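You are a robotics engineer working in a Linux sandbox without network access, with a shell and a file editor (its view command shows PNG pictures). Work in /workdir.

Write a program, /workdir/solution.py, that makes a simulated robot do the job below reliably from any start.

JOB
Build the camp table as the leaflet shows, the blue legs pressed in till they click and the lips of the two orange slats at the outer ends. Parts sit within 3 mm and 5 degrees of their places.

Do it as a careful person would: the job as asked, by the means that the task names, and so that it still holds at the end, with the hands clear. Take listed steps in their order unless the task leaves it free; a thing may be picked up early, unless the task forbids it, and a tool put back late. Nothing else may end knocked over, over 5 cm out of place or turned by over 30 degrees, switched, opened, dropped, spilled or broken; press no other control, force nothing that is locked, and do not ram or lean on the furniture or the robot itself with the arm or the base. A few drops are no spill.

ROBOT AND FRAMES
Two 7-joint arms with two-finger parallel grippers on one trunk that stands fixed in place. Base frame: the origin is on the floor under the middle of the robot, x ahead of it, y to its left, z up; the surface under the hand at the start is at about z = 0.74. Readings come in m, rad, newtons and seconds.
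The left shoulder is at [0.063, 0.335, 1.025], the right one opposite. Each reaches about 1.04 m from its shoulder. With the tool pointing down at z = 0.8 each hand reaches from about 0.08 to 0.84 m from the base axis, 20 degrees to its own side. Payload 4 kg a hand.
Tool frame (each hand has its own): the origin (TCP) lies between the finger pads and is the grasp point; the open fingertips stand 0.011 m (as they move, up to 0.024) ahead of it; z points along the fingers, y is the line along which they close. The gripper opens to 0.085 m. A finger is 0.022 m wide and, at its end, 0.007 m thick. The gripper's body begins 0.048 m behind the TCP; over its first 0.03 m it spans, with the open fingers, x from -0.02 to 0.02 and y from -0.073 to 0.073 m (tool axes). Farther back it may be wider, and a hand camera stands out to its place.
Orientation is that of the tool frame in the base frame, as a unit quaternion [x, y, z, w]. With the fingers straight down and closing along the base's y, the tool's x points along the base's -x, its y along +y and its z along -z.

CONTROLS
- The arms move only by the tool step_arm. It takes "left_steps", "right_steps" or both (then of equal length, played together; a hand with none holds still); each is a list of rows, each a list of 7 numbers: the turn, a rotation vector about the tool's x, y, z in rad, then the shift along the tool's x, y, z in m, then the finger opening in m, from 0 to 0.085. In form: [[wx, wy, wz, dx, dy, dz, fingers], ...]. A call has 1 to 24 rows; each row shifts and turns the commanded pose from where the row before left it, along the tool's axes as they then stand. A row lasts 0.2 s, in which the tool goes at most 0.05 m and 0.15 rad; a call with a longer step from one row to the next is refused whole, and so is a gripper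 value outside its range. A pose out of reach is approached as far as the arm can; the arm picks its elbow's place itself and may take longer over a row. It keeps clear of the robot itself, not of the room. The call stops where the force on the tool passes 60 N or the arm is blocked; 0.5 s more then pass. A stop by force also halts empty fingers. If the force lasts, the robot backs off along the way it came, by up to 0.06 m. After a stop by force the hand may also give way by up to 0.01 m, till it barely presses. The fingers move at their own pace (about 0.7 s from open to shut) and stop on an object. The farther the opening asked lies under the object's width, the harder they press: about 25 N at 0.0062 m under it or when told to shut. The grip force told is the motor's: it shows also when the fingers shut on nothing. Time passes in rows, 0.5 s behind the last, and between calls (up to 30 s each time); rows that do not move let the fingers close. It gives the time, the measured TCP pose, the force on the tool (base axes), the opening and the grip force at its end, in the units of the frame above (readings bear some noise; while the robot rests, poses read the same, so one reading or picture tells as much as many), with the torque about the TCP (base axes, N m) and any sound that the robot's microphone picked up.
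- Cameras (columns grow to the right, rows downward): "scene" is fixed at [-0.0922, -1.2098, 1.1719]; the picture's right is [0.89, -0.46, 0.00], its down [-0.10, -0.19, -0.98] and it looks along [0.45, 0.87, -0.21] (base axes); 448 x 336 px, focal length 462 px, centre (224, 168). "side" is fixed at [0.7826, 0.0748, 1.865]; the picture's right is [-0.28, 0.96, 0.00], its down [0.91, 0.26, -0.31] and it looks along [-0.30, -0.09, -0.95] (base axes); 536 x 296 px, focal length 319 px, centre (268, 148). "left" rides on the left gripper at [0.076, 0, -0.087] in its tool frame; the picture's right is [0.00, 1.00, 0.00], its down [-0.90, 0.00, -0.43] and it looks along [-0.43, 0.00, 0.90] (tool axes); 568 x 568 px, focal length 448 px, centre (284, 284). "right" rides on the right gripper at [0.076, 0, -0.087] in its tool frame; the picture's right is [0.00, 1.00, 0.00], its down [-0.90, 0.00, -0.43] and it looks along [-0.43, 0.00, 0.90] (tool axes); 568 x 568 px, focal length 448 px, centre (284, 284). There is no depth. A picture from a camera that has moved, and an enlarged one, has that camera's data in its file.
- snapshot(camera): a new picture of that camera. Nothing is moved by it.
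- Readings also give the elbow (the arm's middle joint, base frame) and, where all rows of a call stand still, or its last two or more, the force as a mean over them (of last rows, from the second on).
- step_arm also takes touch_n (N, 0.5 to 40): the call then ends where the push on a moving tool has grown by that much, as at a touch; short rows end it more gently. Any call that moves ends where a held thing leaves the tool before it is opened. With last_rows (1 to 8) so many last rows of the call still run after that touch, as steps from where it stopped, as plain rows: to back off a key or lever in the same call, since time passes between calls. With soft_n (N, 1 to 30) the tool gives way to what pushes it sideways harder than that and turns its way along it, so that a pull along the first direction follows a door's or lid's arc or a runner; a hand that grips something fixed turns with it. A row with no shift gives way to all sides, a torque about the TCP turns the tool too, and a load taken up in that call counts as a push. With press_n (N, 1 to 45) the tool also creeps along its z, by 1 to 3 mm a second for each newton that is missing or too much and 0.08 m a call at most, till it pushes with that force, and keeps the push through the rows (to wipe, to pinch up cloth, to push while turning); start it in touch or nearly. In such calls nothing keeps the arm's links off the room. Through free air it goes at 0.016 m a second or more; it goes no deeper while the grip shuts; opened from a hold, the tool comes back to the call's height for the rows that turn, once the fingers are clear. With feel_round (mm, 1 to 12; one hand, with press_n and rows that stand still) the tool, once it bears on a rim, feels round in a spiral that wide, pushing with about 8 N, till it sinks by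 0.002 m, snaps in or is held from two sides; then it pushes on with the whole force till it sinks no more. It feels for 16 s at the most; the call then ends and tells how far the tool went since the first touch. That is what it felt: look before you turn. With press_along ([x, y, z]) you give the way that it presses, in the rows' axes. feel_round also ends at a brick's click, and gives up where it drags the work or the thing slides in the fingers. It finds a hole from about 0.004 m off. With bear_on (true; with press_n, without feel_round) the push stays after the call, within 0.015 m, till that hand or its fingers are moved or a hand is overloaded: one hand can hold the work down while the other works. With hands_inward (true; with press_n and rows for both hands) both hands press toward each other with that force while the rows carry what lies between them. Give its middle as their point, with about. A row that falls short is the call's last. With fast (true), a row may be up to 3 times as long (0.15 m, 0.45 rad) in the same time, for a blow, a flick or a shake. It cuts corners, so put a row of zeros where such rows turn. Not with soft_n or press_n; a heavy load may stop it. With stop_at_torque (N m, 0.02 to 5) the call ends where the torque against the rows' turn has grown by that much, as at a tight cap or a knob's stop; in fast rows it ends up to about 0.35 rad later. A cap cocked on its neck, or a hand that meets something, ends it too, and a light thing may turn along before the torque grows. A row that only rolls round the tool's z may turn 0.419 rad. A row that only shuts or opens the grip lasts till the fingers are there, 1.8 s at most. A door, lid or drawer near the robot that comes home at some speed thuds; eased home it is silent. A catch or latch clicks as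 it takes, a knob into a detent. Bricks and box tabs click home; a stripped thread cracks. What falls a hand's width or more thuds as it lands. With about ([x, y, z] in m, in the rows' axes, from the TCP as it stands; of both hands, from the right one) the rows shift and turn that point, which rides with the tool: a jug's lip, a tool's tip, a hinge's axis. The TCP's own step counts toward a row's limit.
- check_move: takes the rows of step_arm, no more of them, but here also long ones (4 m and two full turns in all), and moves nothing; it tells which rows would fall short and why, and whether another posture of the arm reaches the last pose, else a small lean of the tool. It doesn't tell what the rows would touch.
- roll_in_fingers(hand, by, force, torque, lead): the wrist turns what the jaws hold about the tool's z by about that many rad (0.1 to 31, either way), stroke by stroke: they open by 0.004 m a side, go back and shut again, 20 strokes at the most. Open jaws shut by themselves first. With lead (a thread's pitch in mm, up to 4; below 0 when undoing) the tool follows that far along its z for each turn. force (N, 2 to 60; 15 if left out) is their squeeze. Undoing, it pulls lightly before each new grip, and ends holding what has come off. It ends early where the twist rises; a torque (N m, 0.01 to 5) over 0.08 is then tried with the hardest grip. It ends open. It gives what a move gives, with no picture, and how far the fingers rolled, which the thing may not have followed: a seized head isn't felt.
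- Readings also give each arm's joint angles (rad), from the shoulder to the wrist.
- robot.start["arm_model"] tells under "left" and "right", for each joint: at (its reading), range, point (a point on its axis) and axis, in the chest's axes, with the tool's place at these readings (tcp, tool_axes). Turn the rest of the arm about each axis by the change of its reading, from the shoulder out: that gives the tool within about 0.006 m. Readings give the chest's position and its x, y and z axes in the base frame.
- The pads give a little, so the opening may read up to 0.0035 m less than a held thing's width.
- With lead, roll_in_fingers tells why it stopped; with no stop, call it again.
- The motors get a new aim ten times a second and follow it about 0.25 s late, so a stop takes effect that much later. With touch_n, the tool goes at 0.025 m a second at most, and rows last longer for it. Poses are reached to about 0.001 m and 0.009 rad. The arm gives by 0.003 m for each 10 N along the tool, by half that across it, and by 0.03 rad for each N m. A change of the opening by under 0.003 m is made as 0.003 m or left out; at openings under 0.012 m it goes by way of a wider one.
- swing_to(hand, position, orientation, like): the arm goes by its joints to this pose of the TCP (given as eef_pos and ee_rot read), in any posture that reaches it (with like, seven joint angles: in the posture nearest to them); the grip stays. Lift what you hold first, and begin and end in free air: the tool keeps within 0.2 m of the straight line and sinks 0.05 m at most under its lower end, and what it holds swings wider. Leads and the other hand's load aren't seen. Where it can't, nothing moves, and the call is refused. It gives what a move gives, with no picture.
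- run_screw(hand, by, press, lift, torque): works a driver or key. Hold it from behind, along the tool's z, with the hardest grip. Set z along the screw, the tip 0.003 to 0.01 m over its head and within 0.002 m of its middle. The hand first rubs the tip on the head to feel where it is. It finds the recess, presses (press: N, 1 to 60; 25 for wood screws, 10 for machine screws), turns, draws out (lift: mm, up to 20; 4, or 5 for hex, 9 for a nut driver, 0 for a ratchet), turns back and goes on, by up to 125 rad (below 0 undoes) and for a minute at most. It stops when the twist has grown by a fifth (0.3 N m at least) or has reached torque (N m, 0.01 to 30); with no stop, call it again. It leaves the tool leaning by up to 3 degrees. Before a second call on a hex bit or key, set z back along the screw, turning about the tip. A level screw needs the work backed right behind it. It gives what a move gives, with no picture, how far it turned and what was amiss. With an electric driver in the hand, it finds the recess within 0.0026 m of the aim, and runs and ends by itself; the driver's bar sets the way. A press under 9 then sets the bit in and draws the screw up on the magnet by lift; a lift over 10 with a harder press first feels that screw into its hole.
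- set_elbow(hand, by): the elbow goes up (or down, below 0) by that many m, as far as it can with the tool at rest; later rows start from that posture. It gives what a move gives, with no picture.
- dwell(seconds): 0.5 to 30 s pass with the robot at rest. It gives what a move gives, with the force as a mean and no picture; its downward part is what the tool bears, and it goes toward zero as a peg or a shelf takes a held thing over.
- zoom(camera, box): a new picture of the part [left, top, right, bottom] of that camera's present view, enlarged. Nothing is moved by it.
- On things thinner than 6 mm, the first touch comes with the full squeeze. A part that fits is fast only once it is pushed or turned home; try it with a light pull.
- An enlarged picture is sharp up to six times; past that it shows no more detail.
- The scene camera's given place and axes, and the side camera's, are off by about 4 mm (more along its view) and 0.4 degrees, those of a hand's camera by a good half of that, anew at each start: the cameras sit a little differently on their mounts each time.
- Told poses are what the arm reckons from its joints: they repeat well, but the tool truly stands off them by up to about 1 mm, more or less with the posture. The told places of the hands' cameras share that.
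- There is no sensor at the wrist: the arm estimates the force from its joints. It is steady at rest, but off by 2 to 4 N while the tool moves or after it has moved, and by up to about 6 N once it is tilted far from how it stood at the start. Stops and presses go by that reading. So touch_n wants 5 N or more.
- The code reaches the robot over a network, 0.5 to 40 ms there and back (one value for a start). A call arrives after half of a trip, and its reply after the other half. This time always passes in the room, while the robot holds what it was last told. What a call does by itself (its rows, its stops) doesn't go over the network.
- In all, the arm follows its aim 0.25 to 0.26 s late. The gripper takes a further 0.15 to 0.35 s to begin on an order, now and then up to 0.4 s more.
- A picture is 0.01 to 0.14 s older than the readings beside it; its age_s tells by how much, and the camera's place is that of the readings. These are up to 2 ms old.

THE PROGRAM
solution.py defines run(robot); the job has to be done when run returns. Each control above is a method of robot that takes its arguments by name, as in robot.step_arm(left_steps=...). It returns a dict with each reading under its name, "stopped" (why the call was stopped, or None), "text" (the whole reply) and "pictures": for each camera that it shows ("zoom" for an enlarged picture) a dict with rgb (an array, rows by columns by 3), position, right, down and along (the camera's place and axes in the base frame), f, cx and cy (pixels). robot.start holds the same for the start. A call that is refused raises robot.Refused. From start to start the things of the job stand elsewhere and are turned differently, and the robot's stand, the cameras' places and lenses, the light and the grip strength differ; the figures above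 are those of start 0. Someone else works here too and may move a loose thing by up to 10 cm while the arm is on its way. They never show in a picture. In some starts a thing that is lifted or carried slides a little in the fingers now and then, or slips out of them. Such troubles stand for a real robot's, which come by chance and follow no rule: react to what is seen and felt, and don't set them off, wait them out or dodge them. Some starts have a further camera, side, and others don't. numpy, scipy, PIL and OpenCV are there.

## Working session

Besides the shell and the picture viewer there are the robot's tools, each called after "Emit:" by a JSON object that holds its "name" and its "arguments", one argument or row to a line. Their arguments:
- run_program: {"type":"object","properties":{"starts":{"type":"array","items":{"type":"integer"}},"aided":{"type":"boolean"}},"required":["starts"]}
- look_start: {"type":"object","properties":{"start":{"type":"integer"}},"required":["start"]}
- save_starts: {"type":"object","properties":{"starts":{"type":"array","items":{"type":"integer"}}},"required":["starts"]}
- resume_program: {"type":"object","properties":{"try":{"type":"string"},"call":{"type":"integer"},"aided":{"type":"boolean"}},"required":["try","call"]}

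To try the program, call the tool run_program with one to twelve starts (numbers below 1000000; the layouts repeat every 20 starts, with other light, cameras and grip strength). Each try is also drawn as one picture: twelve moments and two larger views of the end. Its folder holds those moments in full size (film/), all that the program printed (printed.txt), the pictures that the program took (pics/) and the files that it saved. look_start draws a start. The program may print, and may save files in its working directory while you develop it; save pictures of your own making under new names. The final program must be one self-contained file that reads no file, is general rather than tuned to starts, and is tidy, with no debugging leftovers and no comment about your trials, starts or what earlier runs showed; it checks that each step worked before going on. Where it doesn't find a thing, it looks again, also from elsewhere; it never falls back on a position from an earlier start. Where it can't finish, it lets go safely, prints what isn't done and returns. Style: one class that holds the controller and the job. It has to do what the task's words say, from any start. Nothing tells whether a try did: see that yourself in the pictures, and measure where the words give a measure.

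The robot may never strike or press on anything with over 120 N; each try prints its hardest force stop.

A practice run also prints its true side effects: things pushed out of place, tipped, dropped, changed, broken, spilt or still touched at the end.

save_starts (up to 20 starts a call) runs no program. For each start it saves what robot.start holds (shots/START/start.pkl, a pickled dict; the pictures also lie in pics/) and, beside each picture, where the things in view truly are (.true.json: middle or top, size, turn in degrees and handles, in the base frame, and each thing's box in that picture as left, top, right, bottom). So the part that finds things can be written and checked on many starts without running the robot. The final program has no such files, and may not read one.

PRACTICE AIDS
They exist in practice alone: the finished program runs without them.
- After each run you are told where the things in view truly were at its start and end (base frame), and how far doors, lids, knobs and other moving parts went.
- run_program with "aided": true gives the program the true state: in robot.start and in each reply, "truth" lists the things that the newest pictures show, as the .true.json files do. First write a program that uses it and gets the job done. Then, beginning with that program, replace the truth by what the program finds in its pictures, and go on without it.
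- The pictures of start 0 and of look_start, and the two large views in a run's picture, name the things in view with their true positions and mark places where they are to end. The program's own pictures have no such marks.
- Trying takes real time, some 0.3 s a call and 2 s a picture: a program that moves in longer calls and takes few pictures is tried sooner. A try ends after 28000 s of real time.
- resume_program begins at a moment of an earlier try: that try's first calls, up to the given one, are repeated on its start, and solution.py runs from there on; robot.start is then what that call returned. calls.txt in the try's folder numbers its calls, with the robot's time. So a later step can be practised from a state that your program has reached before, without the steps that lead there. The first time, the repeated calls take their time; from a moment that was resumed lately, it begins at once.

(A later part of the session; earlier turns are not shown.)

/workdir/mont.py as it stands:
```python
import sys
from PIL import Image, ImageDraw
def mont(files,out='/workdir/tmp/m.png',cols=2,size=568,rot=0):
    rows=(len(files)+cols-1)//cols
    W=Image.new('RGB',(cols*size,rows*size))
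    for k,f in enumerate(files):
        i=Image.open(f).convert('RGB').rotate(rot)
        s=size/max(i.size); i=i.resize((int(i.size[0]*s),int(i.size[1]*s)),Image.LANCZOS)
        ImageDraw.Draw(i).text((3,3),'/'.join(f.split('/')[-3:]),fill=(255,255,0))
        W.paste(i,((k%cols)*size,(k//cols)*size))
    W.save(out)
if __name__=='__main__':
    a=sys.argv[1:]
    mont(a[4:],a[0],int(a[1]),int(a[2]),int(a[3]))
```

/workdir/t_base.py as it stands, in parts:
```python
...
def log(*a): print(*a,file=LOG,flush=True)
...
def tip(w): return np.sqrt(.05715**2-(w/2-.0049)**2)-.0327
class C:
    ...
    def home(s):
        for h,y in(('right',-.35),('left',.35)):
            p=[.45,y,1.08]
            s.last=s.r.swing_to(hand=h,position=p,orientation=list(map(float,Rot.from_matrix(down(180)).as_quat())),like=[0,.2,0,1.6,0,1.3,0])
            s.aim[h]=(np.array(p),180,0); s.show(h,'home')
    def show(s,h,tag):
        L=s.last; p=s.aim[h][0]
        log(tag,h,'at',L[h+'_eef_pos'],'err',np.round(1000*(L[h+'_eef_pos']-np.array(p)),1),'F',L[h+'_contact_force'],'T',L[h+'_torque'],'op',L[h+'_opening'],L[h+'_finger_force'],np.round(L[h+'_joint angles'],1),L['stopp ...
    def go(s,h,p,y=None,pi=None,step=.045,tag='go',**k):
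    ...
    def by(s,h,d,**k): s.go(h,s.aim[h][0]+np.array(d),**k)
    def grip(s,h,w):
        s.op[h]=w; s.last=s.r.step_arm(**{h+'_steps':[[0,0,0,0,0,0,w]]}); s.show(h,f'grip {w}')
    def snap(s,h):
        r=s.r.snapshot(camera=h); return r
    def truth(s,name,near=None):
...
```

Emit:
{"name": "run_program", "arguments": {
  "starts": [16],
  "aided": true
}}

```text
start 16: the program ran to its end; ended at 69 s after 57 calls; force stops 0; side effects: none; picture: runs/006_start16/film.png
truly, at the start (base frame, m): table spine middle [0.488, 0.072, 0.767], turned 16.0 degrees; black table skid middle [0.698, 0.441, 0.767], turned -13.0 degrees; pegged table rail middle [0.664, 0.086, 0.77], turned -90.0 degrees; black table skid middle [0.73, -0.314, 0.767], turned -162.0 degrees; pegged table rail middle [0.714, 0.086, 0.77], turned -90.0 degrees; bamboo slat middle [0.529, 0.491, 0.769], turned -90.0 degrees; bamboo slat middle [0.529, 0.423, 0.769], turned -90.0 degrees; bamboo slat middle [0.529, 0.355, 0.769], turned -90.0 degrees; bamboo slat middle [0.529, -0.095, 0.769], turned -90.0 degrees; bamboo slat middle [0.529, -0.163, 0.769], turned -90.0 degrees; orange edge slat middle [0.529, 0.287, 0.773], turned -90.0 degrees; orange edge slat middle [0.529, -0.231, 0.773], turned -90.0 degrees; blue table leg middle [0.444, -0.304, 0.813], turned -90.0 degrees; blue table leg middle [0.499, -0.304, 0.813], turned -90.0 degrees; blue table leg middle [0.554, -0.304, 0.813], turned -90.0 degrees; blue table leg middle [0.609, -0.304, 0.813], turned -90.0 degrees
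truly, at the end (base frame, m): table spine middle [0.531, 0.011, 0.777], turned 18.0 degrees; black table skid middle [0.698, 0.441, 0.767], turned -13.0 degrees; pegged table rail middle [0.664, 0.086, 0.77], turned -90.0 degrees; black table skid middle [0.538, -0.088, 0.787], turned -90.0 degrees; pegged table rail middle [0.714, 0.086, 0.77], turned -90.0 degrees; bamboo slat middle [0.529, 0.491, 0.769], turned -90.0 degrees; bamboo slat middle [0.529, 0.423, 0.769], turned -90.0 degrees; bamboo slat middle [0.529, 0.355, 0.769], turned -90.0 degrees; bamboo slat middle [0.532, -0.087, 0.769], turned -92.0 degrees; bamboo slat middle [0.53, -0.161, 0.769], turned -90.0 degrees; orange edge slat middle [0.529, 0.287, 0.773], turned -90.0 degrees; orange edge slat middle [0.529, -0.229, 0.773], turned -90.0 degrees; blue table leg middle [0.444, -0.304, 0.813], turned -90.0 degrees; blue table leg middle [0.499, -0.304, 0.813], turned -90.0 degrees; blue table leg middle [0.554, -0.304, 0.813], turned -90.0 degrees; blue table leg middle [0.609, -0.304, 0.813], turned -90.0 degrees
```

```bash
cd /workdir; R=$(ls -d runs/* | tail -1); echo $R; cut -c1-260 $R/log.txt
```

```text
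runs/006_start16
home right at [0.4502, -0.3498, 1.0799] err [ 0.2  0.2 -0.1] F [2.4, -0.6, 0.0] T [0.15, 0.38, -0.16] op 0.0851 0.1 [-0.1  0.2 -0.   1.5  0.   1.4  0. ] None {'clock': 8.1}
home left at [0.4501, 0.3497, 1.08] err [ 0.1 -0.3  0. ] F [-0.9, 0.7, -0.1] T [-0.36, 0.17, -0.24] op 0.0851 0.1 [-0.1  0.2 -0.1  1.5  0.   1.4  0. ] None {'clock': 15.8}
go left at [0.4888, 0.0715, 0.9009] err [ 0.8 -0.5  0.1] F [0.5, 1.9, 0.0] T [-0.26, 0.17, -0.15] op 0.0605 0.1 [ 0.5  0.6 -0.1  1.5  0.   1.  -0.9] None {'clock': 18.0, "left joints allow a turn about the tool's z of": [4.712, -3.142]}
go left at [0.4896, 0.0718, 0.7862] err [ 1.6 -0.2  5.4] F [0.6, 1.4, 1.5] T [-0.26, 0.05, -0.08] op 0.0621 0.4 [ 0.5  0.8 -0.1  1.7  0.   0.7 -0.9] None {'clock': 19.7, "left joints allow a turn about the tool's z of": [4.712, -3.142]}
grip 0 left at [0.4883, 0.0722, 0.7809] err [0.3 0.2 0.1] F [-0.1, 0.3, -0.6] T [-0.23, 0.14, -0.2] op 0.0 34.6 [ 0.5  0.8 -0.   1.6  0.   0.7 -0.9] None {'clock': 21.1, "left joints allow a turn about the tool's z of": [4.712, -3.142]}
go left at [0.4877, 0.0716, 0.8113] err [-0.3 -0.4  0.5] F [0.6, 0.7, -1.2] T [-0.18, 0.25, -0.16] op 0.0 34.3 [ 0.5  0.7 -0.   1.6  0.   0.8 -0.9] None {'clock': 21.9, "left joints allow a turn about the tool's z of": [4.712, -3.142]}
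grip 0.04 left at [0.4879, 0.0716, 0.8112] err [-0.1 -0.4  0.4] F [0.6, 0.7, -1.0] T [-0.17, 0.26, -0.15] op 0.04 0.1 [ 0.5  0.7 -0.   1.6  0.   0.8 -0.9] None {'clock': 23.2, "left joints allow a turn about the tool's z of": [4.712, -3.142]}
grip 0.034 left at [0.4879, 0.0716, 0.8112] err [-0.1 -0.4  0.4] F [0.6, 0.7, -1.0] T [-0.17, 0.23, -0.14] op 0.034 0.1 [ 0.5  0.7 -0.   1.6  0.   0.8 -0.9] None {'clock': 24.2, "left joints allow a turn about the tool's z of": [4.712, -3.142]}
grip 0.025 left at [0.4879, 0.0716, 0.8112] err [-0.1 -0.4  0.4] F [0.6, 0.8, -1.1] T [-0.18, 0.23, -0.15] op 0.0248 0.1 [ 0.5  0.7 -0.   1.6  0.   0.8 -0.9] None {'clock': 25.3, "left joints allow a turn about the tool's z of": [4.712, -3.142]}
grip 0.01 left at [0.4879, 0.0716, 0.8112] err [-0.1 -0.4  0.4] F [0.6, 0.7, -1.1] T [-0.18, 0.23, -0.14] op 0.0099 0.1 [ 0.5  0.7 -0.   1.6  0.   0.8 -0.9] None {'clock': 26.4, "left joints allow a turn about the tool's z of": [4.712, -3.142]}
grip 0 left at [0.4879, 0.0716, 0.8112] err [-0.1 -0.4  0.4] F [0.5, 0.7, -1.0] T [-0.19, 0.23, -0.15] op 0.0 34.9 [ 0.5  0.7 -0.   1.6  0.   0.8 -0.9] None {'clock': 27.6, "left joints allow a turn about the tool's z of": [4.712, -3.142]}
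go left at [0.51, 0.0953, 0.7907] err [ 0.  -0.7 -0.1] F [-0.1, 0.6, 1.3] T [-0.3, 0.05, -0.09] op 0.0 34.3 [ 0.7  0.8  0.3  1.6 -0.3  0.8 -1.8] None {'clock': 30.1, "left joints allow a turn about the tool's z of": [5.934, -1.745]}
go left at [0.51, 0.0963, 0.7789] err [0.  0.3 3.1] F [-1.6, 1.7, 5.6] T [-0.21, 0.34, -0.13] op 0.0 33.1 [ 0.7  0.8  0.3  1.6 -0.3  0.8 -1.8] None {'clock': 32.2, "left joints allow a turn about the tool's z of": [5.934, -1.92]}
go left at [0.51, 0.0963, 0.7789] err [0.  0.3 2.1] F [-1.0, 1.4, 3.9] T [-0.23, 0.33, -0.14] op 0.0 33.0 [ 0.7  0.8  0.3  1.6 -0.3  0.8 -1.8] None {'clock': 33.0, "left joints allow a turn about the tool's z of": [5.934, -1.92]}
grip 0.06 left at [0.5102, 0.0962, 0.7792] err [0.2 0.2 2.4] F [0.0, 1.0, -0.1] T [-0.27, 0.31, -0.16] op 0.0605 0.1 [ 0.7  0.8  0.3  1.6 -0.3  0.8 -1.8] None {'clock': 34.9, "left joints allow a turn about the tool's z of": [5.934, -1.92]}
go left at [0.5095, 0.0964, 0.9273] err [-0.5  0.4  0.5] F [-0.4, 1.0, -0.4] T [-0.14, 0.04, -0.19] op 0.0605 0.1 [ 0.7  0.6  0.4  1.5 -0.2  1.1 -1.9] None {'clock': 36.4, "left joints allow a turn about the tool's z of": [5.934, -1.745]}
   truth table spine [0.531, 0.011, 0.777] 18.0 90 [0.755, 0.799]
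go right at [0.719, -0.2801, 0.9042] err [ 0.1 -0.3 -0.1] F [0.0, 0.0, -1.5] T [-0.06, 0.11, -0.01] op 0.0336 0.2 [ 0.1  1.   0.2  0.7 -0.2  1.4 -1.2] None {'clock': 39.1, "right joints allow a turn about the tool's z of": [1.92, -4.538]}
go right at [0.7184, -0.2794, 0.7839] err [-0.5  0.4 -0.4] F [0.2, -2.0, -0.9] T [0.38, 0.14, -0.06] op 0.0336 0.0 [ 0.2  1.1  0.2  0.9 -0.2  1.2 -1.2] None {'clock': 40.9, "right joints allow a turn about the tool's z of": [2.094, -4.712]}
grip 0 right at [0.7184, -0.2793, 0.784] err [-0.5  0.5 -0.3] F [0.0, -2.1, -0.9] T [0.41, 0.16, -0.07] op 0.0179 42.8 [ 0.2  1.1  0.2  0.9 -0.2  1.2 -1.2] None {'clock': 42.3, "right joints allow a turn about the tool's z of": [2.094, -4.712]}
go right at [0.7186, -0.2805, 0.8648] err [-0.3 -0.7  0.5] F [1.4, -1.1, -2.2] T [0.24, 0.28, 0.0] op 0.0179 43.0 [ 0.2  1.   0.2  0.8 -0.2  1.3 -1.2] None {'clock': 43.2, "right joints allow a turn about the tool's z of": [1.92, -4.712]}
go left at [0.531, 0.0708, 0.9] err [ 0.  -0.2  0. ] F [-0.6, 0.3, -1.0] T [-0.11, 0.13, -0.08] op 0.0605 0.0 [ 0.7  0.7  0.4  1.4 -0.2  1.1 -1.9] None {'clock': 44.0, "left joints allow a turn about the tool's z of": [5.76, -1.745]}
grip 0.034 left at [0.5309, 0.0715, 0.9] err [-0.1  0.5  0. ] F [-0.5, 0.4, -1.4] T [-0.1, 0.1, 0.0] op 0.0336 0.1 [ 0.7  0.7  0.4  1.4 -0.2  1.1 -1.9] None {'clock': 45.3, "left joints allow a turn about the tool's z of": [5.76, -1.745]}
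go left at [0.5311, 0.0711, 0.784] err [ 0.1  0.1 -0.3] F [-0.2, -0.1, -0.1] T [-0.11, 0.11, 0.0] op 0.0336 0.1 [ 0.7  0.8  0.3  1.5 -0.3  0.8 -1.8] None {'clock': 47.1, "left joints allow a turn about the tool's z of": [5.934, -1.745]}
grip 0 left at [0.5312, 0.0711, 0.7839] err [ 0.2  0.1 -0.4] F [-0.1, -0.1, 0.0] T [-0.09, 0.13, 0.01] op 0.0 34.6 [ 0.7  0.8  0.3  1.5 -0.3  0.8 -1.8] None {'clock': 48.2, "left joints allow a turn about the tool's z of": [5.934, -1.745]}
go right at [0.4949, -0.1238, 0.8649] err [-0.1  0.2  0.6] F [3.3, -2.5, -2.3] T [0.35, 0.55, -0.03] op 0.0179 42.9 [ 0.4  0.6 -0.1  1.7  0.1  0.9 -0.5] None {'clock': 50.5, "right joints allow a turn about the tool's z of": [3.491, -4.363]}
go right at [0.4959, -0.1237, 0.8034] err [ 0.9  0.3 18.8] F [-6.7, -5.1, 35.4] T [0.01, 0.51, -0.03] op 0.0179 42.6 [ 0.4  0.7 -0.1  1.7  0.1  0.7 -0.5] None {'clock': 51.9, "right joints allow a turn about the tool's z of": [3.491, -4.363]}
go right at [0.4987, -0.1204, 0.8032] err [ 3.7 -0.4 18.6] F [-3.2, -7.9, 33.7] T [0.35, 0.52, -0.07] op 0.0179 42.1 [ 0.4  0.7 -0.1  1.7  0.1  0.7 -0.5] None {'clock': 53.1, "right joints allow a turn about the tool's z of": [3.491, -4.363]}
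   left F [-0.2, 0.1, -0.1]
go right at [0.499, -0.1194, 0.8034] err [ 4.  -3.4 18.8] F [-2.6, -11.1, 33.8] T [0.25, 0.45, -0.05] op 0.0179 43.2 [ 0.4  0.7 -0.1  1.7  0.1  0.7 -0.5] None {'clock': 54.2, "right joints allow a turn about the tool's z of": [3.491, -4.363]}
   left F [-0.2, 0.1, -0.2]
go right at [0.5, -0.1152, 0.8033] err [ 5.  -3.2 18.7] F [-0.7, -10.2, 33.1] T [0.04, 0.43, -0.13] op 0.0179 42.7 [ 0.4  0.7 -0.1  1.7  0.1  0.7 -0.5] None {'clock': 55.4, "right joints allow a turn about the tool's z of": [3.491, -4.363]}
   left F [-0.2, 0.1, -0.2]
go right at [0.5002, -0.1112, 0.8033] err [ 5.2 -3.2 18.7] F [1.8, -10.5, 31.7] T [0.28, 0.57, -0.17] op 0.0179 42.6 [ 0.4  0.7 -0.1  1.7  0.1  0.7 -0.5] None {'clock': 56.5, "right joints allow a turn about the tool's z of": [3.491, -4.363]}
   left F [-0.3, 0.1, -0.2]
go right at [0.5007, -0.1066, 0.8032] err [ 5.7 -2.6 18.6] F [0.9, -8.3, 31.9] T [-0.17, 0.44, -0.22] op 0.0179 43.5 [ 0.4  0.7 -0.1  1.7  0.1  0.7 -0.5] None {'clock': 57.6, "right joints allow a turn about the tool's z of": [3.491, -4.363]}
   left F [-0.2, 0.1, -0.2]
go right at [0.501, -0.1022, 0.8033] err [ 6.  -2.2 18.7] F [0.7, -10.3, 32.7] T [0.02, 0.39, -0.18] op 0.0179 42.5 [ 0.4  0.7 -0.1  1.7  0.1  0.7 -0.5] None {'clock': 58.8, "right joints allow a turn about the tool's z of": [3.491, -4.363]}
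   left F [-0.2, 0.1, -0.2]
go right at [0.5007, -0.0982, 0.8031] err [ 5.7 -2.2 18.5] F [1.8, -9.1, 30.3] T [0.04, 0.45, -0.16] op 0.0179 43.0 [ 0.5  0.7 -0.1  1.7  0.1  0.7 -0.5] None {'clock': 59.9, "right joints allow a turn about the tool's z of": [3.491, -4.363]}
   left F [-0.2, 0.0, -0.1]
go right at [0.5006, -0.094, 0.8032] err [ 5.6 -2.  18.6] F [1.6, -8.0, 31.2] T [0.01, 0.37, -0.23] op 0.0179 42.5 [ 0.5  0.7 -0.1  1.7  0.1  0.7 -0.6] None {'clock': 61.0, "right joints allow a turn about the tool's z of": [3.491, -4.363]}
   left F [-0.3, 0.1, -0.1]
go right at [0.5007, -0.0897, 0.8032] err [ 5.7 -1.7 18.6] F [2.8, -8.8, 30.5] T [0.07, 0.59, -0.22] op 0.0179 42.7 [ 0.5  0.7 -0.1  1.6  0.1  0.8 -0.6] None {'clock': 62.2, "right joints allow a turn about the tool's z of": [3.491, -4.363]}
   left F [-0.3, 0.1, -0.1]
   truth black table skid [0.538, -0.09, 0.787] -90.0 0 [0.774, 0.799]
   truth table spine [0.531, 0.011, 0.777] 18.0 90 [0.755, 0.799]
go right at [0.5007, -0.0893, 0.8032] err [ 5.7  0.7 18.6] F [2.6, -5.4, 29.9] T [0.12, 0.59, -0.3] op 0.0179 42.8 [ 0.5  0.7 -0.1  1.6  0.1  0.8 -0.6] None {'clock': 63.1, "right joints allow a turn about the tool's z of": [3.491, -4.363]}
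go right at [0.5006, -0.0895, 0.8032] err [ 5.6  3.5 18.6] F [3.4, -1.3, 28.9] T [0.19, 0.6, -0.3] op 0.0179 43.0 [ 0.5  0.7 -0.1  1.7  0.1  0.7 -0.5] None {'clock': 63.8, "right joints allow a turn about the tool's z of": [3.491, -4.363]}
   truth black table skid [0.538, -0.089, 0.787] -90.0 0 [0.774, 0.799]
go right at [0.5005, -0.089, 0.8032] err [ 5.5 -1.  18.6] F [2.7, -6.6, 30.1] T [0.13, 0.56, -0.27] op 0.0179 42.6 [ 0.5  0.7 -0.1  1.6  0.1  0.7 -0.6] None {'clock': 65.6, "right joints allow a turn about the tool's z of": [3.491, -4.363]}
grip 0.03 right at [0.5008, -0.0885, 0.8031] err [ 5.8 -0.5 18.5] F [1.3, -2.6, -0.8] T [0.36, 0.21, -0.18] op 0.0299 0.0 [ 0.5  0.7 -0.1  1.6  0.1  0.8 -0.6] None {'clock': 67.2, "right joints allow a turn about the tool's z of": [3.316, -4.363]}
go right at [0.4955, -0.0893, 0.9056] err [ 0.5 -1.3  1. ] F [-0.7, -1.2, -0.9] T [0.22, -0.13, -0.02] op 0.0299 0.0 [ 0.5  0.6 -0.1  1.5  0.   1.  -0.5] None {'clock': 68.5, "right joints allow a turn about the tool's z of": [3.491, -4.363]}
   truth black table skid [0.538, -0.088, 0.787] -90.0 0 [0.775, 0.799]
```

```bash
cd /workdir; R=runs/006_start16; python3 mont.py tmp/a.png 4 400 0 $R/pics/000_side.png $(ls $R/pics/*left.png | sed -n 2,4p)
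```

```text
(no output)
```

View /workdir/tmp/a.png

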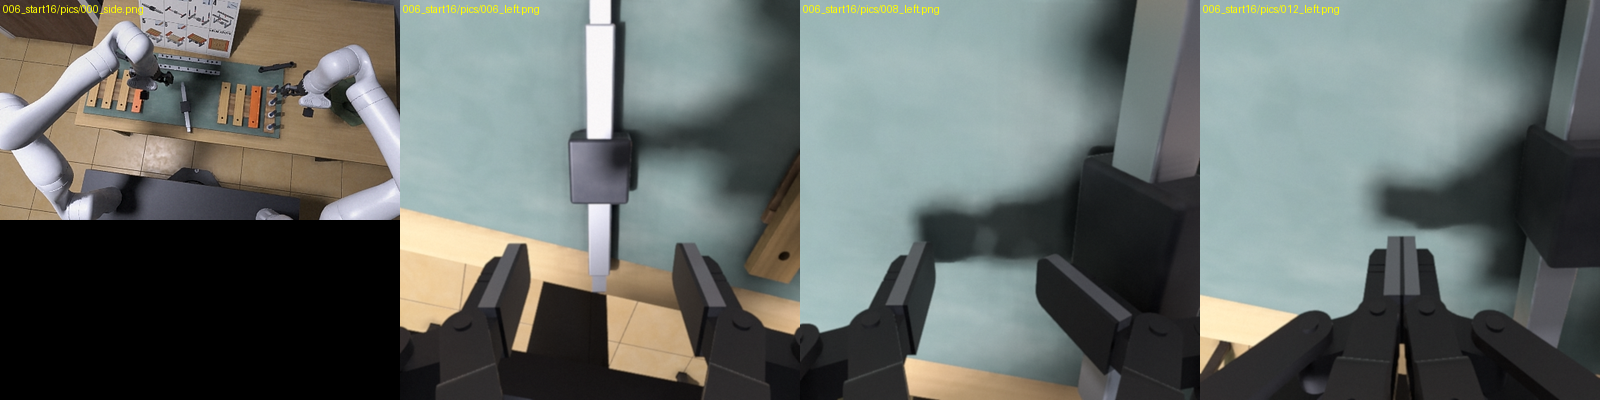

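```bash
cd /workdir
python3 - <<'E'
s=open('t_base.py').read()
a=s.index("        log(tag,h,'at'"); b=s.index("    def go(")
s=s[:a]+"""        if tag!='go' or L['stopped']: log(tag,h[0],L[h+'_eef_pos'],np.round(1000*(L[h+'_eef_pos']-np.array(p)),1),'F',L[h+'_contact_force'],'T',L[h+'_torque'],L[h+'_opening'],L[h+'_finger_force'],L['stopped'] or '',{k:v for k,v in L.items() if not k.startswith(('left','right','chest','clock')) and k not in('text','pictures','stopped','truth')} or '')
"""+s[b:]
open('t_base.py','w').write(s)
E
cat > t1.py <<'E'
def pick(c,h,name,p,yaw,w,depth,up=.08,off=0):
    p=np.array(p); u=np.array([np.cos(np.radians(yaw)),np.sin(np.radians(yaw)),0])*off
    c.op[h]=w+.016
    for i in range(3):
        z=p[2]-depth+tip(w); q=p+u
        c.go(h,[q[0],q[1],z+.12],yaw); c.snap(h)
        c.go(h,[q[0],q[1],z+depth+.03]); c.snap(h)
        t=np.array(c.truth(name,p)['centre'])
        if np.linalg.norm((t-p)[:2])<.003: break
        p[:2]=t[:2]
    c.go(h,[q[0],q[1],z],step=.02); c.snap(h); c.grip(h,0); c.by(h,[0,0,up],tag='lift'); c.snap(h)
    return z
def skid(c,h,o,s,p,yaw,X,Y):
    z=pick(c,h,'skid',p,yaw,.018,.007,off=.036)
    c.go(o,[X,Y-s*.06,.95],270 if s>0 else 90); c.grip(o,.034); c.go(o,[X,Y-s*.06,.767-.007+tip(.018)],step=.02); c.grip(o,0)
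    c.go(h,[X-.036,Y+s*.135,z+.08],180); c.snap(h); c.go(h,[X-.036,Y+s*.135,z+.0003],step=.02,tag='down'); c.snap(h); c.snap(o)
    for i in range(9):
        c.by(h,[0,-s*.004,0],step=.002,touch_n=20,tag='push')
        log('      other F',c.last[o+'_contact_force'])
        if c.last['stopped']: break
    c.snap(h); c.snap(o); c.truth('skid',[X,Y+s*.1]); c.truth('spine')
    c.by(h,[0,s*.004,0],tag='pull'); c.by(h,[0,s*.003,0],tag='pull'); c.truth('skid',[X,Y+s*.1]); c.by(h,[0,-s*.008,0],step=.001,touch_n=15,tag='push')
    c.grip(h,.03); c.by(h,[0,0,.15]); c.snap(h); c.truth('skid',[X,Y+s*.1])
    c.grip(o,.034); c.by(o,[0,0,.15]); c.go(o,[X,Y-s*.3,.95],180); c.go(h,[X,Y+s*.3,.95],180)
def run(robot):
    c=C(robot); c.home(); X,Y=.51,.096
    z=pick(c,'left','spine',[.488,.072,.767],196,.044,.008,.03)
    for w in(.040,.034,.025,.01,0): c.grip('left',w)
    c.go('left',[X,Y,z+.01],270); c.by('left',[0,0,-.015],step=.002,touch_n=6,tag='set'); c.by('left',[0,0,0.001]); c.grip('left',.06); c.by('left',[0,0,.15])
    t=c.truth('spine'); X,Y=t['centre'][:2]
    skid(c,'right','left',-1,[.73,-.314,.767],108,X,Y)
    t=c.truth('spine'); X,Y=t['centre'][:2]
    skid(c,'left','right',1,[.698,.441,.767],257,X,Y)
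    log('calls',robot._n)
E
sed -i 's/270 if s>0 else 90/270 if s>0 else 270/' t1.py; cat t_base.py t1.py > solution.py
```

```text
(no output)
```

Emit:
{"name": "run_program", "arguments": {
  "starts": [16],
  "aided": true
}}

```text
start 16: the program ran to its end; ended at 126 s after 124 calls; force stops 0; side effects: none; picture: runs/007_start16/film.png
truly, at the start (base frame, m): table spine middle [0.488, 0.072, 0.767], turned 16.0 degrees; black table skid middle [0.698, 0.441, 0.767], turned -13.0 degrees; pegged table rail middle [0.664, 0.086, 0.77], turned -90.0 degrees; black table skid middle [0.73, -0.314, 0.767], turned -162.0 degrees; pegged table rail middle [0.714, 0.086, 0.77], turned -90.0 degrees; bamboo slat middle [0.529, 0.491, 0.769], turned -90.0 degrees; bamboo slat middle [0.529, 0.423, 0.769], turned -90.0 degrees; bamboo slat middle [0.529, 0.355, 0.769], turned -90.0 degrees; bamboo slat middle [0.529, -0.095, 0.769], turned -90.0 degrees; bamboo slat middle [0.529, -0.163, 0.769], turned -90.0 degrees; orange edge slat middle [0.529, 0.287, 0.773], turned -90.0 degrees; orange edge slat middle [0.529, -0.231, 0.773], turned -90.0 degrees; blue table leg middle [0.444, -0.304, 0.813], turned -90.0 degrees; blue table leg middle [0.499, -0.304, 0.813], turned -90.0 degrees; blue table leg middle [0.554, -0.304, 0.813], turned -90.0 degrees; blue table leg middle [0.609, -0.304, 0.813], turned -90.0 degrees
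truly, at the end (base frame, m): table spine middle [0.51, 0.096, 0.767], turned 90.0 degrees; black table skid middle [0.51, 0.201, 0.767], turned -87.0 degrees; pegged table rail middle [0.664, 0.086, 0.77], turned -90.0 degrees; black table skid middle [0.51, -0.012, 0.767], turned -91.0 degrees; pegged table rail middle [0.714, 0.086, 0.77], turned -90.0 degrees; bamboo slat middle [0.529, 0.491, 0.769], turned -90.0 degrees; bamboo slat middle [0.529, 0.423, 0.769], turned -90.0 degrees; bamboo slat middle [0.529, 0.355, 0.769], turned -90.0 degrees; bamboo slat middle [0.529, -0.095, 0.769], turned -90.0 degrees; bamboo slat middle [0.529, -0.163, 0.769], turned -90.0 degrees; orange edge slat middle [0.529, 0.287, 0.773], turned -90.0 degrees; orange edge slat middle [0.53, -0.23, 0.773], turned -91.0 degrees; blue table leg middle [0.444, -0.304, 0.813], turned -90.0 degrees; blue table leg middle [0.499, -0.304, 0.813], turned -90.0 degrees; blue table leg middle [0.554, -0.304, 0.813], turned -90.0 degrees; blue table leg middle [0.609, -0.304, 0.813], turned -90.0 degrees
```

```bash
cd /workdir; R=$(ls -d runs/* | tail -1); echo $R; cut -c1-200 $R/log.txt
```

```text
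runs/007_start16
home r [0.4503, -0.3497, 1.0802] [0.3 0.3 0.2] F [2.0, -1.4, -1.6] T [0.27, 0.33, -0.2] 0.0851 0.1  
home l [0.4494, 0.3501, 1.08] [-0.6  0.1  0. ] F [-0.9, 0.7, -0.3] T [-0.37, 0.11, -0.26] 0.0851 0.1  
   truth table spine [0.488, 0.072, 0.767] 16.0 0 [0.755, 0.779]
grip 0 l [0.4876, 0.0724, 0.7808] [-0.4  0.4 -0. ] F [-0.2, 0.4, -0.5] T [-0.23, 0.14, -0.17] 0.0439 42.4  
lift l [0.4878, 0.0717, 0.8108] [-0.2 -0.3 -0. ] F [-0.3, 0.8, -0.9] T [-0.27, 0.08, 0.0] 0.0439 42.9  
grip 0.04 l [0.4878, 0.0716, 0.8105] [-0.2 -0.4 -0.3] F [-0.1, 0.9, -0.9] T [-0.33, 0.08, -0.02] 0.0439 22.8  
grip 0.034 l [0.4881, 0.0717, 0.8104] [ 0.1 -0.3 -0.4] F [-0.2, 1.0, -0.9] T [-0.35, 0.07, -0.03] 0.0439 41.9  
grip 0.025 l [0.488, 0.0718, 0.8109] [ 0.  -0.2  0.1] F [-0.4, 1.2, -0.6] T [-0.36, 0.08, -0.05] 0.0439 41.4  
grip 0.01 l [0.488, 0.0718, 0.8108] [ 0.  -0.2 -0. ] F [-0.4, 1.2, -0.7] T [-0.36, 0.08, -0.04] 0.0439 41.4  
grip 0 l [0.488, 0.0718, 0.8108] [ 0.  -0.2 -0. ] F [-0.4, 1.2, -0.6] T [-0.35, 0.08, -0.03] 0.0439 41.9  
set l [0.5099, 0.096, 0.7806] [-0.1  0.   4.8] F [-0.4, 1.7, 0.5] T [-0.13, 0.1, -0.21] 0.0439 41.8 stopped in row 8 (left hand): the force on the tool changed by as much as was asked; the commanded p
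grip 0.06 l [0.5098, 0.096, 0.7815] [-0.1  0.  -0.1] F [0.1, 1.3, -0.6] T [-0.1, 0.08, -0.14] 0.06 0.1  
   truth table spine [0.51, 0.096, 0.767] 90.0 0 [0.755, 0.779]
   truth black table skid [0.695, -0.292, 0.767] -162.0 0 [0.755, 0.779]
   truth black table skid [0.66, -0.268, 0.767] -161.0 0 [0.755, 0.779]
   truth black table skid [0.66, -0.268, 0.767] -161.0 0 [0.755, 0.779]
grip 0 r [0.6494, -0.2347, 0.791] [ 0.5 -0.9  6.7] F [-0.4, -2.2, 10.5] T [0.09, 0.41, -0.03] 0.0179 43.0  
lift r [0.6484, -0.2336, 0.8644] [-0.5  0.2  0.1] F [-0.5, -1.9, -1.8] T [0.24, -0.02, -0.18] 0.0179 42.8  
grip 0.034 l [0.5096, 0.1557, 0.9489] [-0.4 -0.3 -1.1] F [0.3, 1.0, -0.9] T [-0.15, 0.1, -0.37] 0.034 0.0  
grip 0 l [0.5098, 0.1562, 0.7851] [-0.2  0.2  0.8] F [-0.7, 0.6, 0.2] T [-0.18, 0.02, -0.11] 0.0179 43.3  
down r [0.473, -0.0385, 0.7904] [-1.   0.5  5.8] F [-1.5, -1.6, 11.1] T [-0.08, 0.19, -0.19] 0.0179 42.1  
push r [0.474, -0.0355, 0.7905] [-0.  -0.5  5.9] F [0.0, -4.9, 10.5] T [0.22, 0.21, -0.14] 0.0179 42.7  
      other F [-0.6, 0.6, 0.1]
push r [0.4742, -0.0321, 0.7904] [ 0.2 -1.1  5.8] F [2.6, -4.3, 8.4] T [0.06, 0.56, -0.12] 0.0179 42.5  
      other F [-0.4, 0.6, 0.1]
push r [0.4742, -0.0281, 0.7907] [ 0.2 -1.1  6.1] F [1.6, -5.1, 9.8] T [0.15, 0.44, -0.09] 0.0179 42.4  
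      other F [-0.5, 0.7, 0.1]
push r [0.4744, -0.0243, 0.7905] [ 0.4 -1.3  5.9] F [0.8, -5.8, 8.8] T [0.25, 0.33, -0.1] 0.0179 43.1  
      other F [-0.5, 0.6, 0.1]
push r [0.4741, -0.0196, 0.7906] [ 0.1 -0.6  6. ] F [2.3, -4.5, 9.6] T [0.23, 0.46, -0.11] 0.0179 43.1  
      other F [-0.8, 0.5, 0.1]
push r [0.4744, -0.0163, 0.7905] [ 0.4 -1.3  5.9] F [0.8, -5.5, 7.9] T [0.33, 0.3, -0.14] 0.0179 42.6  
      other F [-0.5, 0.5, 0.1]
push r [0.4742, -0.0117, 0.7904] [ 0.2 -0.7  5.8] F [2.6, -5.9, 10.4] T [0.38, 0.66, -0.12] 0.0179 42.1  
      other F [-0.5, 0.5, 0.1]
push r [0.4745, -0.0084, 0.7904] [ 0.5 -1.4  5.8] F [0.7, -7.3, 9.1] T [0.47, 0.39, -0.18] 0.0179 43.0  
      other F [-0.2, 2.0, 0.4]
push r [0.4748, -0.0072, 0.7905] [ 0.8 -4.2  5.9] F [0.5, -10.7, 10.7] T [0.45, 0.47, -0.28] 0.0179 43.0  
      other F [-0.4, 4.1, 0.5]
   truth black table skid [0.51, -0.008, 0.767] -91.0 0 [0.755, 0.779]
   truth table spine [0.51, 0.098, 0.767] 90.0 0 [0.755, 0.779]
pull r [0.4748, -0.0073, 0.7904] [ 0.8 -0.3  5.8] F [2.3, -5.7, 8.7] T [0.45, 0.52, -0.32] 0.0179 43.2  
pull r [0.4746, -0.0081, 0.7905] [0.6 1.9 5.9] F [1.1, -3.1, 9.6] T [0.49, 0.43, -0.33] 0.0179 42.3  
   truth black table skid [0.51, -0.008, 0.767] -90.0 0 [0.755, 0.779]
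push r [0.4748, -0.007, 0.7905] [ 0.8 -5.   5.9] F [0.7, -11.5, 11.5] T [0.43, 0.37, -0.31] 0.0179 42.8  
grip 0.03 r [0.4725, -0.0025, 0.7848] [-1.5 -0.5  0.2] F [1.4, -2.3, -0.3] T [0.26, 0.38, -0.17] 0.0299 0.7  
   truth black table skid [0.51, -0.01, 0.767] -92.0 0 [0.755, 0.779]
grip 0.034 l [0.5101, 0.156, 0.785] [0.1 0.  0.7] F [0.2, 0.5, 0.2] T [-0.05, 0.15, -0.19] 0.034 0.2  
   truth table spine [0.511, 0.096, 0.767] 90.0 0 [0.755, 0.779]
   truth black table skid [0.698, 0.441, 0.767] -13.0 0 [0.755, 0.779]
grip 0 l [0.6899, 0.4065, 0.7838] [-0.   0.6 -0.5] F [0.2, 1.2, -0.1] T [-0.17, 0.28, -0.09] 0.0179 42.4  
lift l [0.6897, 0.4061, 0.8641] [-0.2  0.2 -0.2] F [-0.1, 0.5, -2.4] T [-0.13, 0.23, -0.03] 0.0179 43.1  
grip 0.034 r [0.5109, 0.0365, 0.9504] [-0.1  0.5  0.4] F [2.5, -1.6, 0.1] T [0.26, 0.38, -0.13] 0.034 0.0  
grip 0 r [0.51, 0.0361, 0.7851] [-1.   0.1  0.8] F [1.4, -2.3, -0.3] T [0.4, 0.29, -0.06] 0.0179 42.5  
down l [0.4741, 0.2309, 0.7839] [-0.9 -0.1 -0.7] F [-0.9, 1.4, -0.3] T [-0.26, -0.07, -0.01] 0.0179 42.5  
push l [0.4752, 0.2272, 0.7839] [ 0.2  0.2 -0.7] F [-0.4, 1.2, -0.2] T [-0.3, 0.15, -0.13] 0.0179 42.2  
      other F [0.8, -1.9, 0.3]
push l [0.4749, 0.2237, 0.7842] [-0.1  0.7 -0.4] F [-0.6, 1.6, -0.5] T [-0.35, -0.01, 0.04] 0.0179 43.2  
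      other F [0.8, -1.7, 0.3]
push l [0.4744, 0.2199, 0.7847] [-0.6  0.9  0.1] F [-1.2, 1.5, -1.1] T [-0.48, -0.2, -0.14] 0.0179 42.4  
      other F [0.8, -1.8, 0.4]
push l [0.4742, 0.216, 0.784] [-0.8  1.  -0.6] F [-0.3, 2.1, -1.1] T [-0.49, 0.06, -0.13] 0.0179 42.6  
      other F [0.7, -2.0, -0.3]
push l [0.4753, 0.2121, 0.7843] [ 0.3  1.1 -0.3] F [-0.4, 2.0, -1.3] T [-0.48, 0.27, -0.14] 0.0179 42.6  
      other F [0.9, -2.0, -0.1]
push l [0.4746, 0.2082, 0.7847] [-0.4  1.2  0.1] F [0.0, 1.6, -1.7] T [-0.41, 0.25, -0.13] 0.0179 42.8  
      other F [0.9, -1.3, -1.4]
push l [0.4748, 0.2042, 0.7841] [-0.2  1.2 -0.5] F [-0.3, 0.7, -0.7] T [-0.18, 0.04, -0.06] 0.0179 42.9  
      other F [1.0, -1.6, -1.4]
push l [0.4745, 0.2002, 0.7842] [-0.5  1.2 -0.4] F [-0.2, 2.9, -0.8] T [-0.44, 0.1, -0.06] 0.0179 42.8  
      other F [2.0, -2.3, -0.5]
push l [0.4747, 0.1987, 0.784] [-0.3  3.7 -0.6] F [0.3, 6.2, 0.0] T [-0.38, 0.25, 0.07] 0.0179 42.3  
      other F [2.3, -4.8, 0.2]
   truth black table skid [0.51, 0.199, 0.767] -89.0 0 [0.755, 0.78]
   truth table spine [0.51, 0.094, 0.767] 90.0 0 [0.755, 0.779]
pull l [0.4744, 0.2002, 0.7844] [-0.6  1.2 -0.2] F [0.3, 2.2, -0.3] T [-0.25, 0.14, -0.06] 0.0179 42.2  
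pull l [0.4747, 0.2026, 0.7841] [-0.3  0.6 -0.5] F [0.4, 0.6, -1.6] T [-0.27, 0.12, -0.12] 0.0179 42.8  
   truth black table skid [0.51, 0.203, 0.767] -90.0 0 [0.755, 0.78]
push l [0.4748, 0.1981, 0.7841] [-0.2  4.1 -0.5] F [-0.5, 6.0, -0.7] T [-0.08, -0.03, 0.01] 0.0179 42.6  
grip 0.03 l [0.4748, 0.1946, 0.7842] [-0.2  0.6 -0.4] F [-1.7, 1.3, -1.1] T [-0.28, 0.0, -0.17] 0.0299 0.0  
   truth black table skid [0.51, 0.201, 0.767] -87.0 0 [0.755, 0.779]
grip 0.034 r [0.5103, 0.0359, 0.7851] [-0.7 -0.1  0.8] F [1.3, -1.9, -0.2] T [0.38, 0.21, -0.07] 0.034 0.2  
calls 125
```

```bash
cd /workdir; grep -o "stopped in row.*" runs/007_start16/log.txt; tail -1 runs/007_start16/calls.txt
cat > t1.py <<'E'
def run(robot):
    c=C(robot); S=robot.start
    for h in('left','right'): c.aim[h]=(np.array(S[h+'_eef_pos']),180,0)
    X,Y=.51,.096
    zc=.760+tip(0)
    c.op={'left':0,'right':0}
    c.go('left',[X,Y+.135,.95],180); c.go('right',[X,Y-.135,.95],180)
    c.go('left',[X,Y+.135,zc],tag='d'); c.go('right',[X,Y-.135,zc],tag='d')
    c.by('left',[0,-.011,0],step=.003,tag='c')
    c.by('right',[0,.017,0],step=.002,tag='c',touch_n=6); c.snap('left'); c.snap('right')
    c.by('right',[0,-.01,0]); c.by('left',[0,.01,0]); c.by('left',[0,0,.15]); c.by('right',[0,0,.15]); c.go('left',[X,.45,.95])
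    sp=c.truth('spine'); sk=[c.truth('skid',[X,Y+s*.1]) for s in(1,-1)]
    h='right'; k=0
    for t in sk:
      for e in(-1,1):
        a=np.radians(t['yaw']+90); q=np.array(t['centre'][:2])+e*.07*np.array([np.cos(a),np.sin(a)])
        p=[.444+.055*k,-.304]; k+=1
        c.op[h]=.04; c.go(h,[*p,.95],180); c.snap(h); c.go(h,[*p,.9]); c.snap(h); c.go(h,[*p,.824],step=.02); c.snap(h); c.grip(h,0); c.by(h,[0,0,.12],tag='lift'); c.snap(h)
        c.go(h,[*q,.944]); c.go(h,[*q,.853]); c.snap(h)
        if k==1:
            robot.zoom(camera=h,box=[224,240,344,360])
            for i in range(22):
                c.by(h,[0,0,-.002 if i>3 else -.005],tag='in')
                if c.last['right_contact_force'][2]>32: break
        else:
            c.by(h,[0,0,-.045],step=.003,touch_n=6,tag='in'); c.by(h,[0,0,-.025],step=.002,touch_n=30,tag='press')
        c.snap(h); c.truth('leg',q); c.go(h,np.array(c.last['right_eef_pos'])+[0,0,.0005],tag='relax')
        c.grip(h,.03); c.go(h,[*q,.96]); c.truth('leg',q)
    c.snap(h); c.truth('spine'); [c.truth('skid',[X,Y+s*.1]) for s in(1,-1)]
E
cat t_base.py t1.py > solution.py
```

```text
stopped in row 8 (left hand): the force on the tool changed by as much as was asked; the commanded pose now lies on the row's line, as far along as the tool got {'stopped in row 8 (left hand)': "the force on the tool changed by as much as was asked; the commanded pose now lies on the row's line, as far along as the tool got"}
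124 126.2 s step_arm
```

Emit:
{"name": "resume_program", "arguments": {
  "try": "007_start16",
  "call": 124,
  "aided": true
}}

```text
start 16: the program ran to its end; ended at 247 s after 127 calls; force stops 1, the hardest at 76 N; side effects: leg holder tipped; picture: runs/008_start16/film.png
truly, at the start (base frame, m): table spine middle [0.488, 0.072, 0.767], turned 16.0 degrees; black table skid middle [0.698, 0.441, 0.767], turned -13.0 degrees; pegged table rail middle [0.664, 0.086, 0.77], turned -90.0 degrees; black table skid middle [0.73, -0.314, 0.767], turned -162.0 degrees; pegged table rail middle [0.714, 0.086, 0.77], turned -90.0 degrees; bamboo slat middle [0.529, 0.491, 0.769], turned -90.0 degrees; bamboo slat middle [0.529, 0.423, 0.769], turned -90.0 degrees; bamboo slat middle [0.529, 0.355, 0.769], turned -90.0 degrees; bamboo slat middle [0.529, -0.095, 0.769], turned -90.0 degrees; bamboo slat middle [0.529, -0.163, 0.769], turned -90.0 degrees; orange edge slat middle [0.529, 0.287, 0.773], turned -90.0 degrees; orange edge slat middle [0.529, -0.231, 0.773], turned -90.0 degrees; blue table leg middle [0.444, -0.304, 0.813], turned -90.0 degrees; blue table leg middle [0.499, -0.304, 0.813], turned -90.0 degrees; blue table leg middle [0.554, -0.304, 0.813], turned -90.0 degrees; blue table leg middle [0.609, -0.304, 0.813], turned -90.0 degrees
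truly, at the end (base frame, m): table spine middle [0.511, 0.092, 0.767], turned 90.0 degrees; black table skid middle [0.511, 0.199, 0.767], turned -90.0 degrees; pegged table rail middle [0.664, 0.086, 0.77], turned -90.0 degrees; black table skid middle [0.512, -0.014, 0.767], turned -89.0 degrees; pegged table rail middle [0.714, 0.086, 0.77], turned -90.0 degrees; bamboo slat middle [0.529, 0.491, 0.769], turned -90.0 degrees; bamboo slat middle [0.529, 0.423, 0.769], turned -90.0 degrees; bamboo slat middle [0.529, 0.355, 0.769], turned -90.0 degrees; bamboo slat middle [0.529, -0.095, 0.769], turned -90.0 degrees; bamboo slat middle [0.529, -0.163, 0.769], turned -90.0 degrees; orange edge slat middle [0.529, 0.287, 0.773], turned -90.0 degrees; orange edge slat middle [0.53, -0.23, 0.773], turned -91.0 degrees; blue table leg middle [0.441, 0.199, 0.808], turned -90.0 degrees; blue table leg middle [0.533, 0.179, 0.778], turned 15.0 degrees; blue table leg middle [0.567, -0.331, 0.766], turned -176.0 degrees; blue table leg middle [0.62, -0.317, 0.767], turned 152.0 degrees
```

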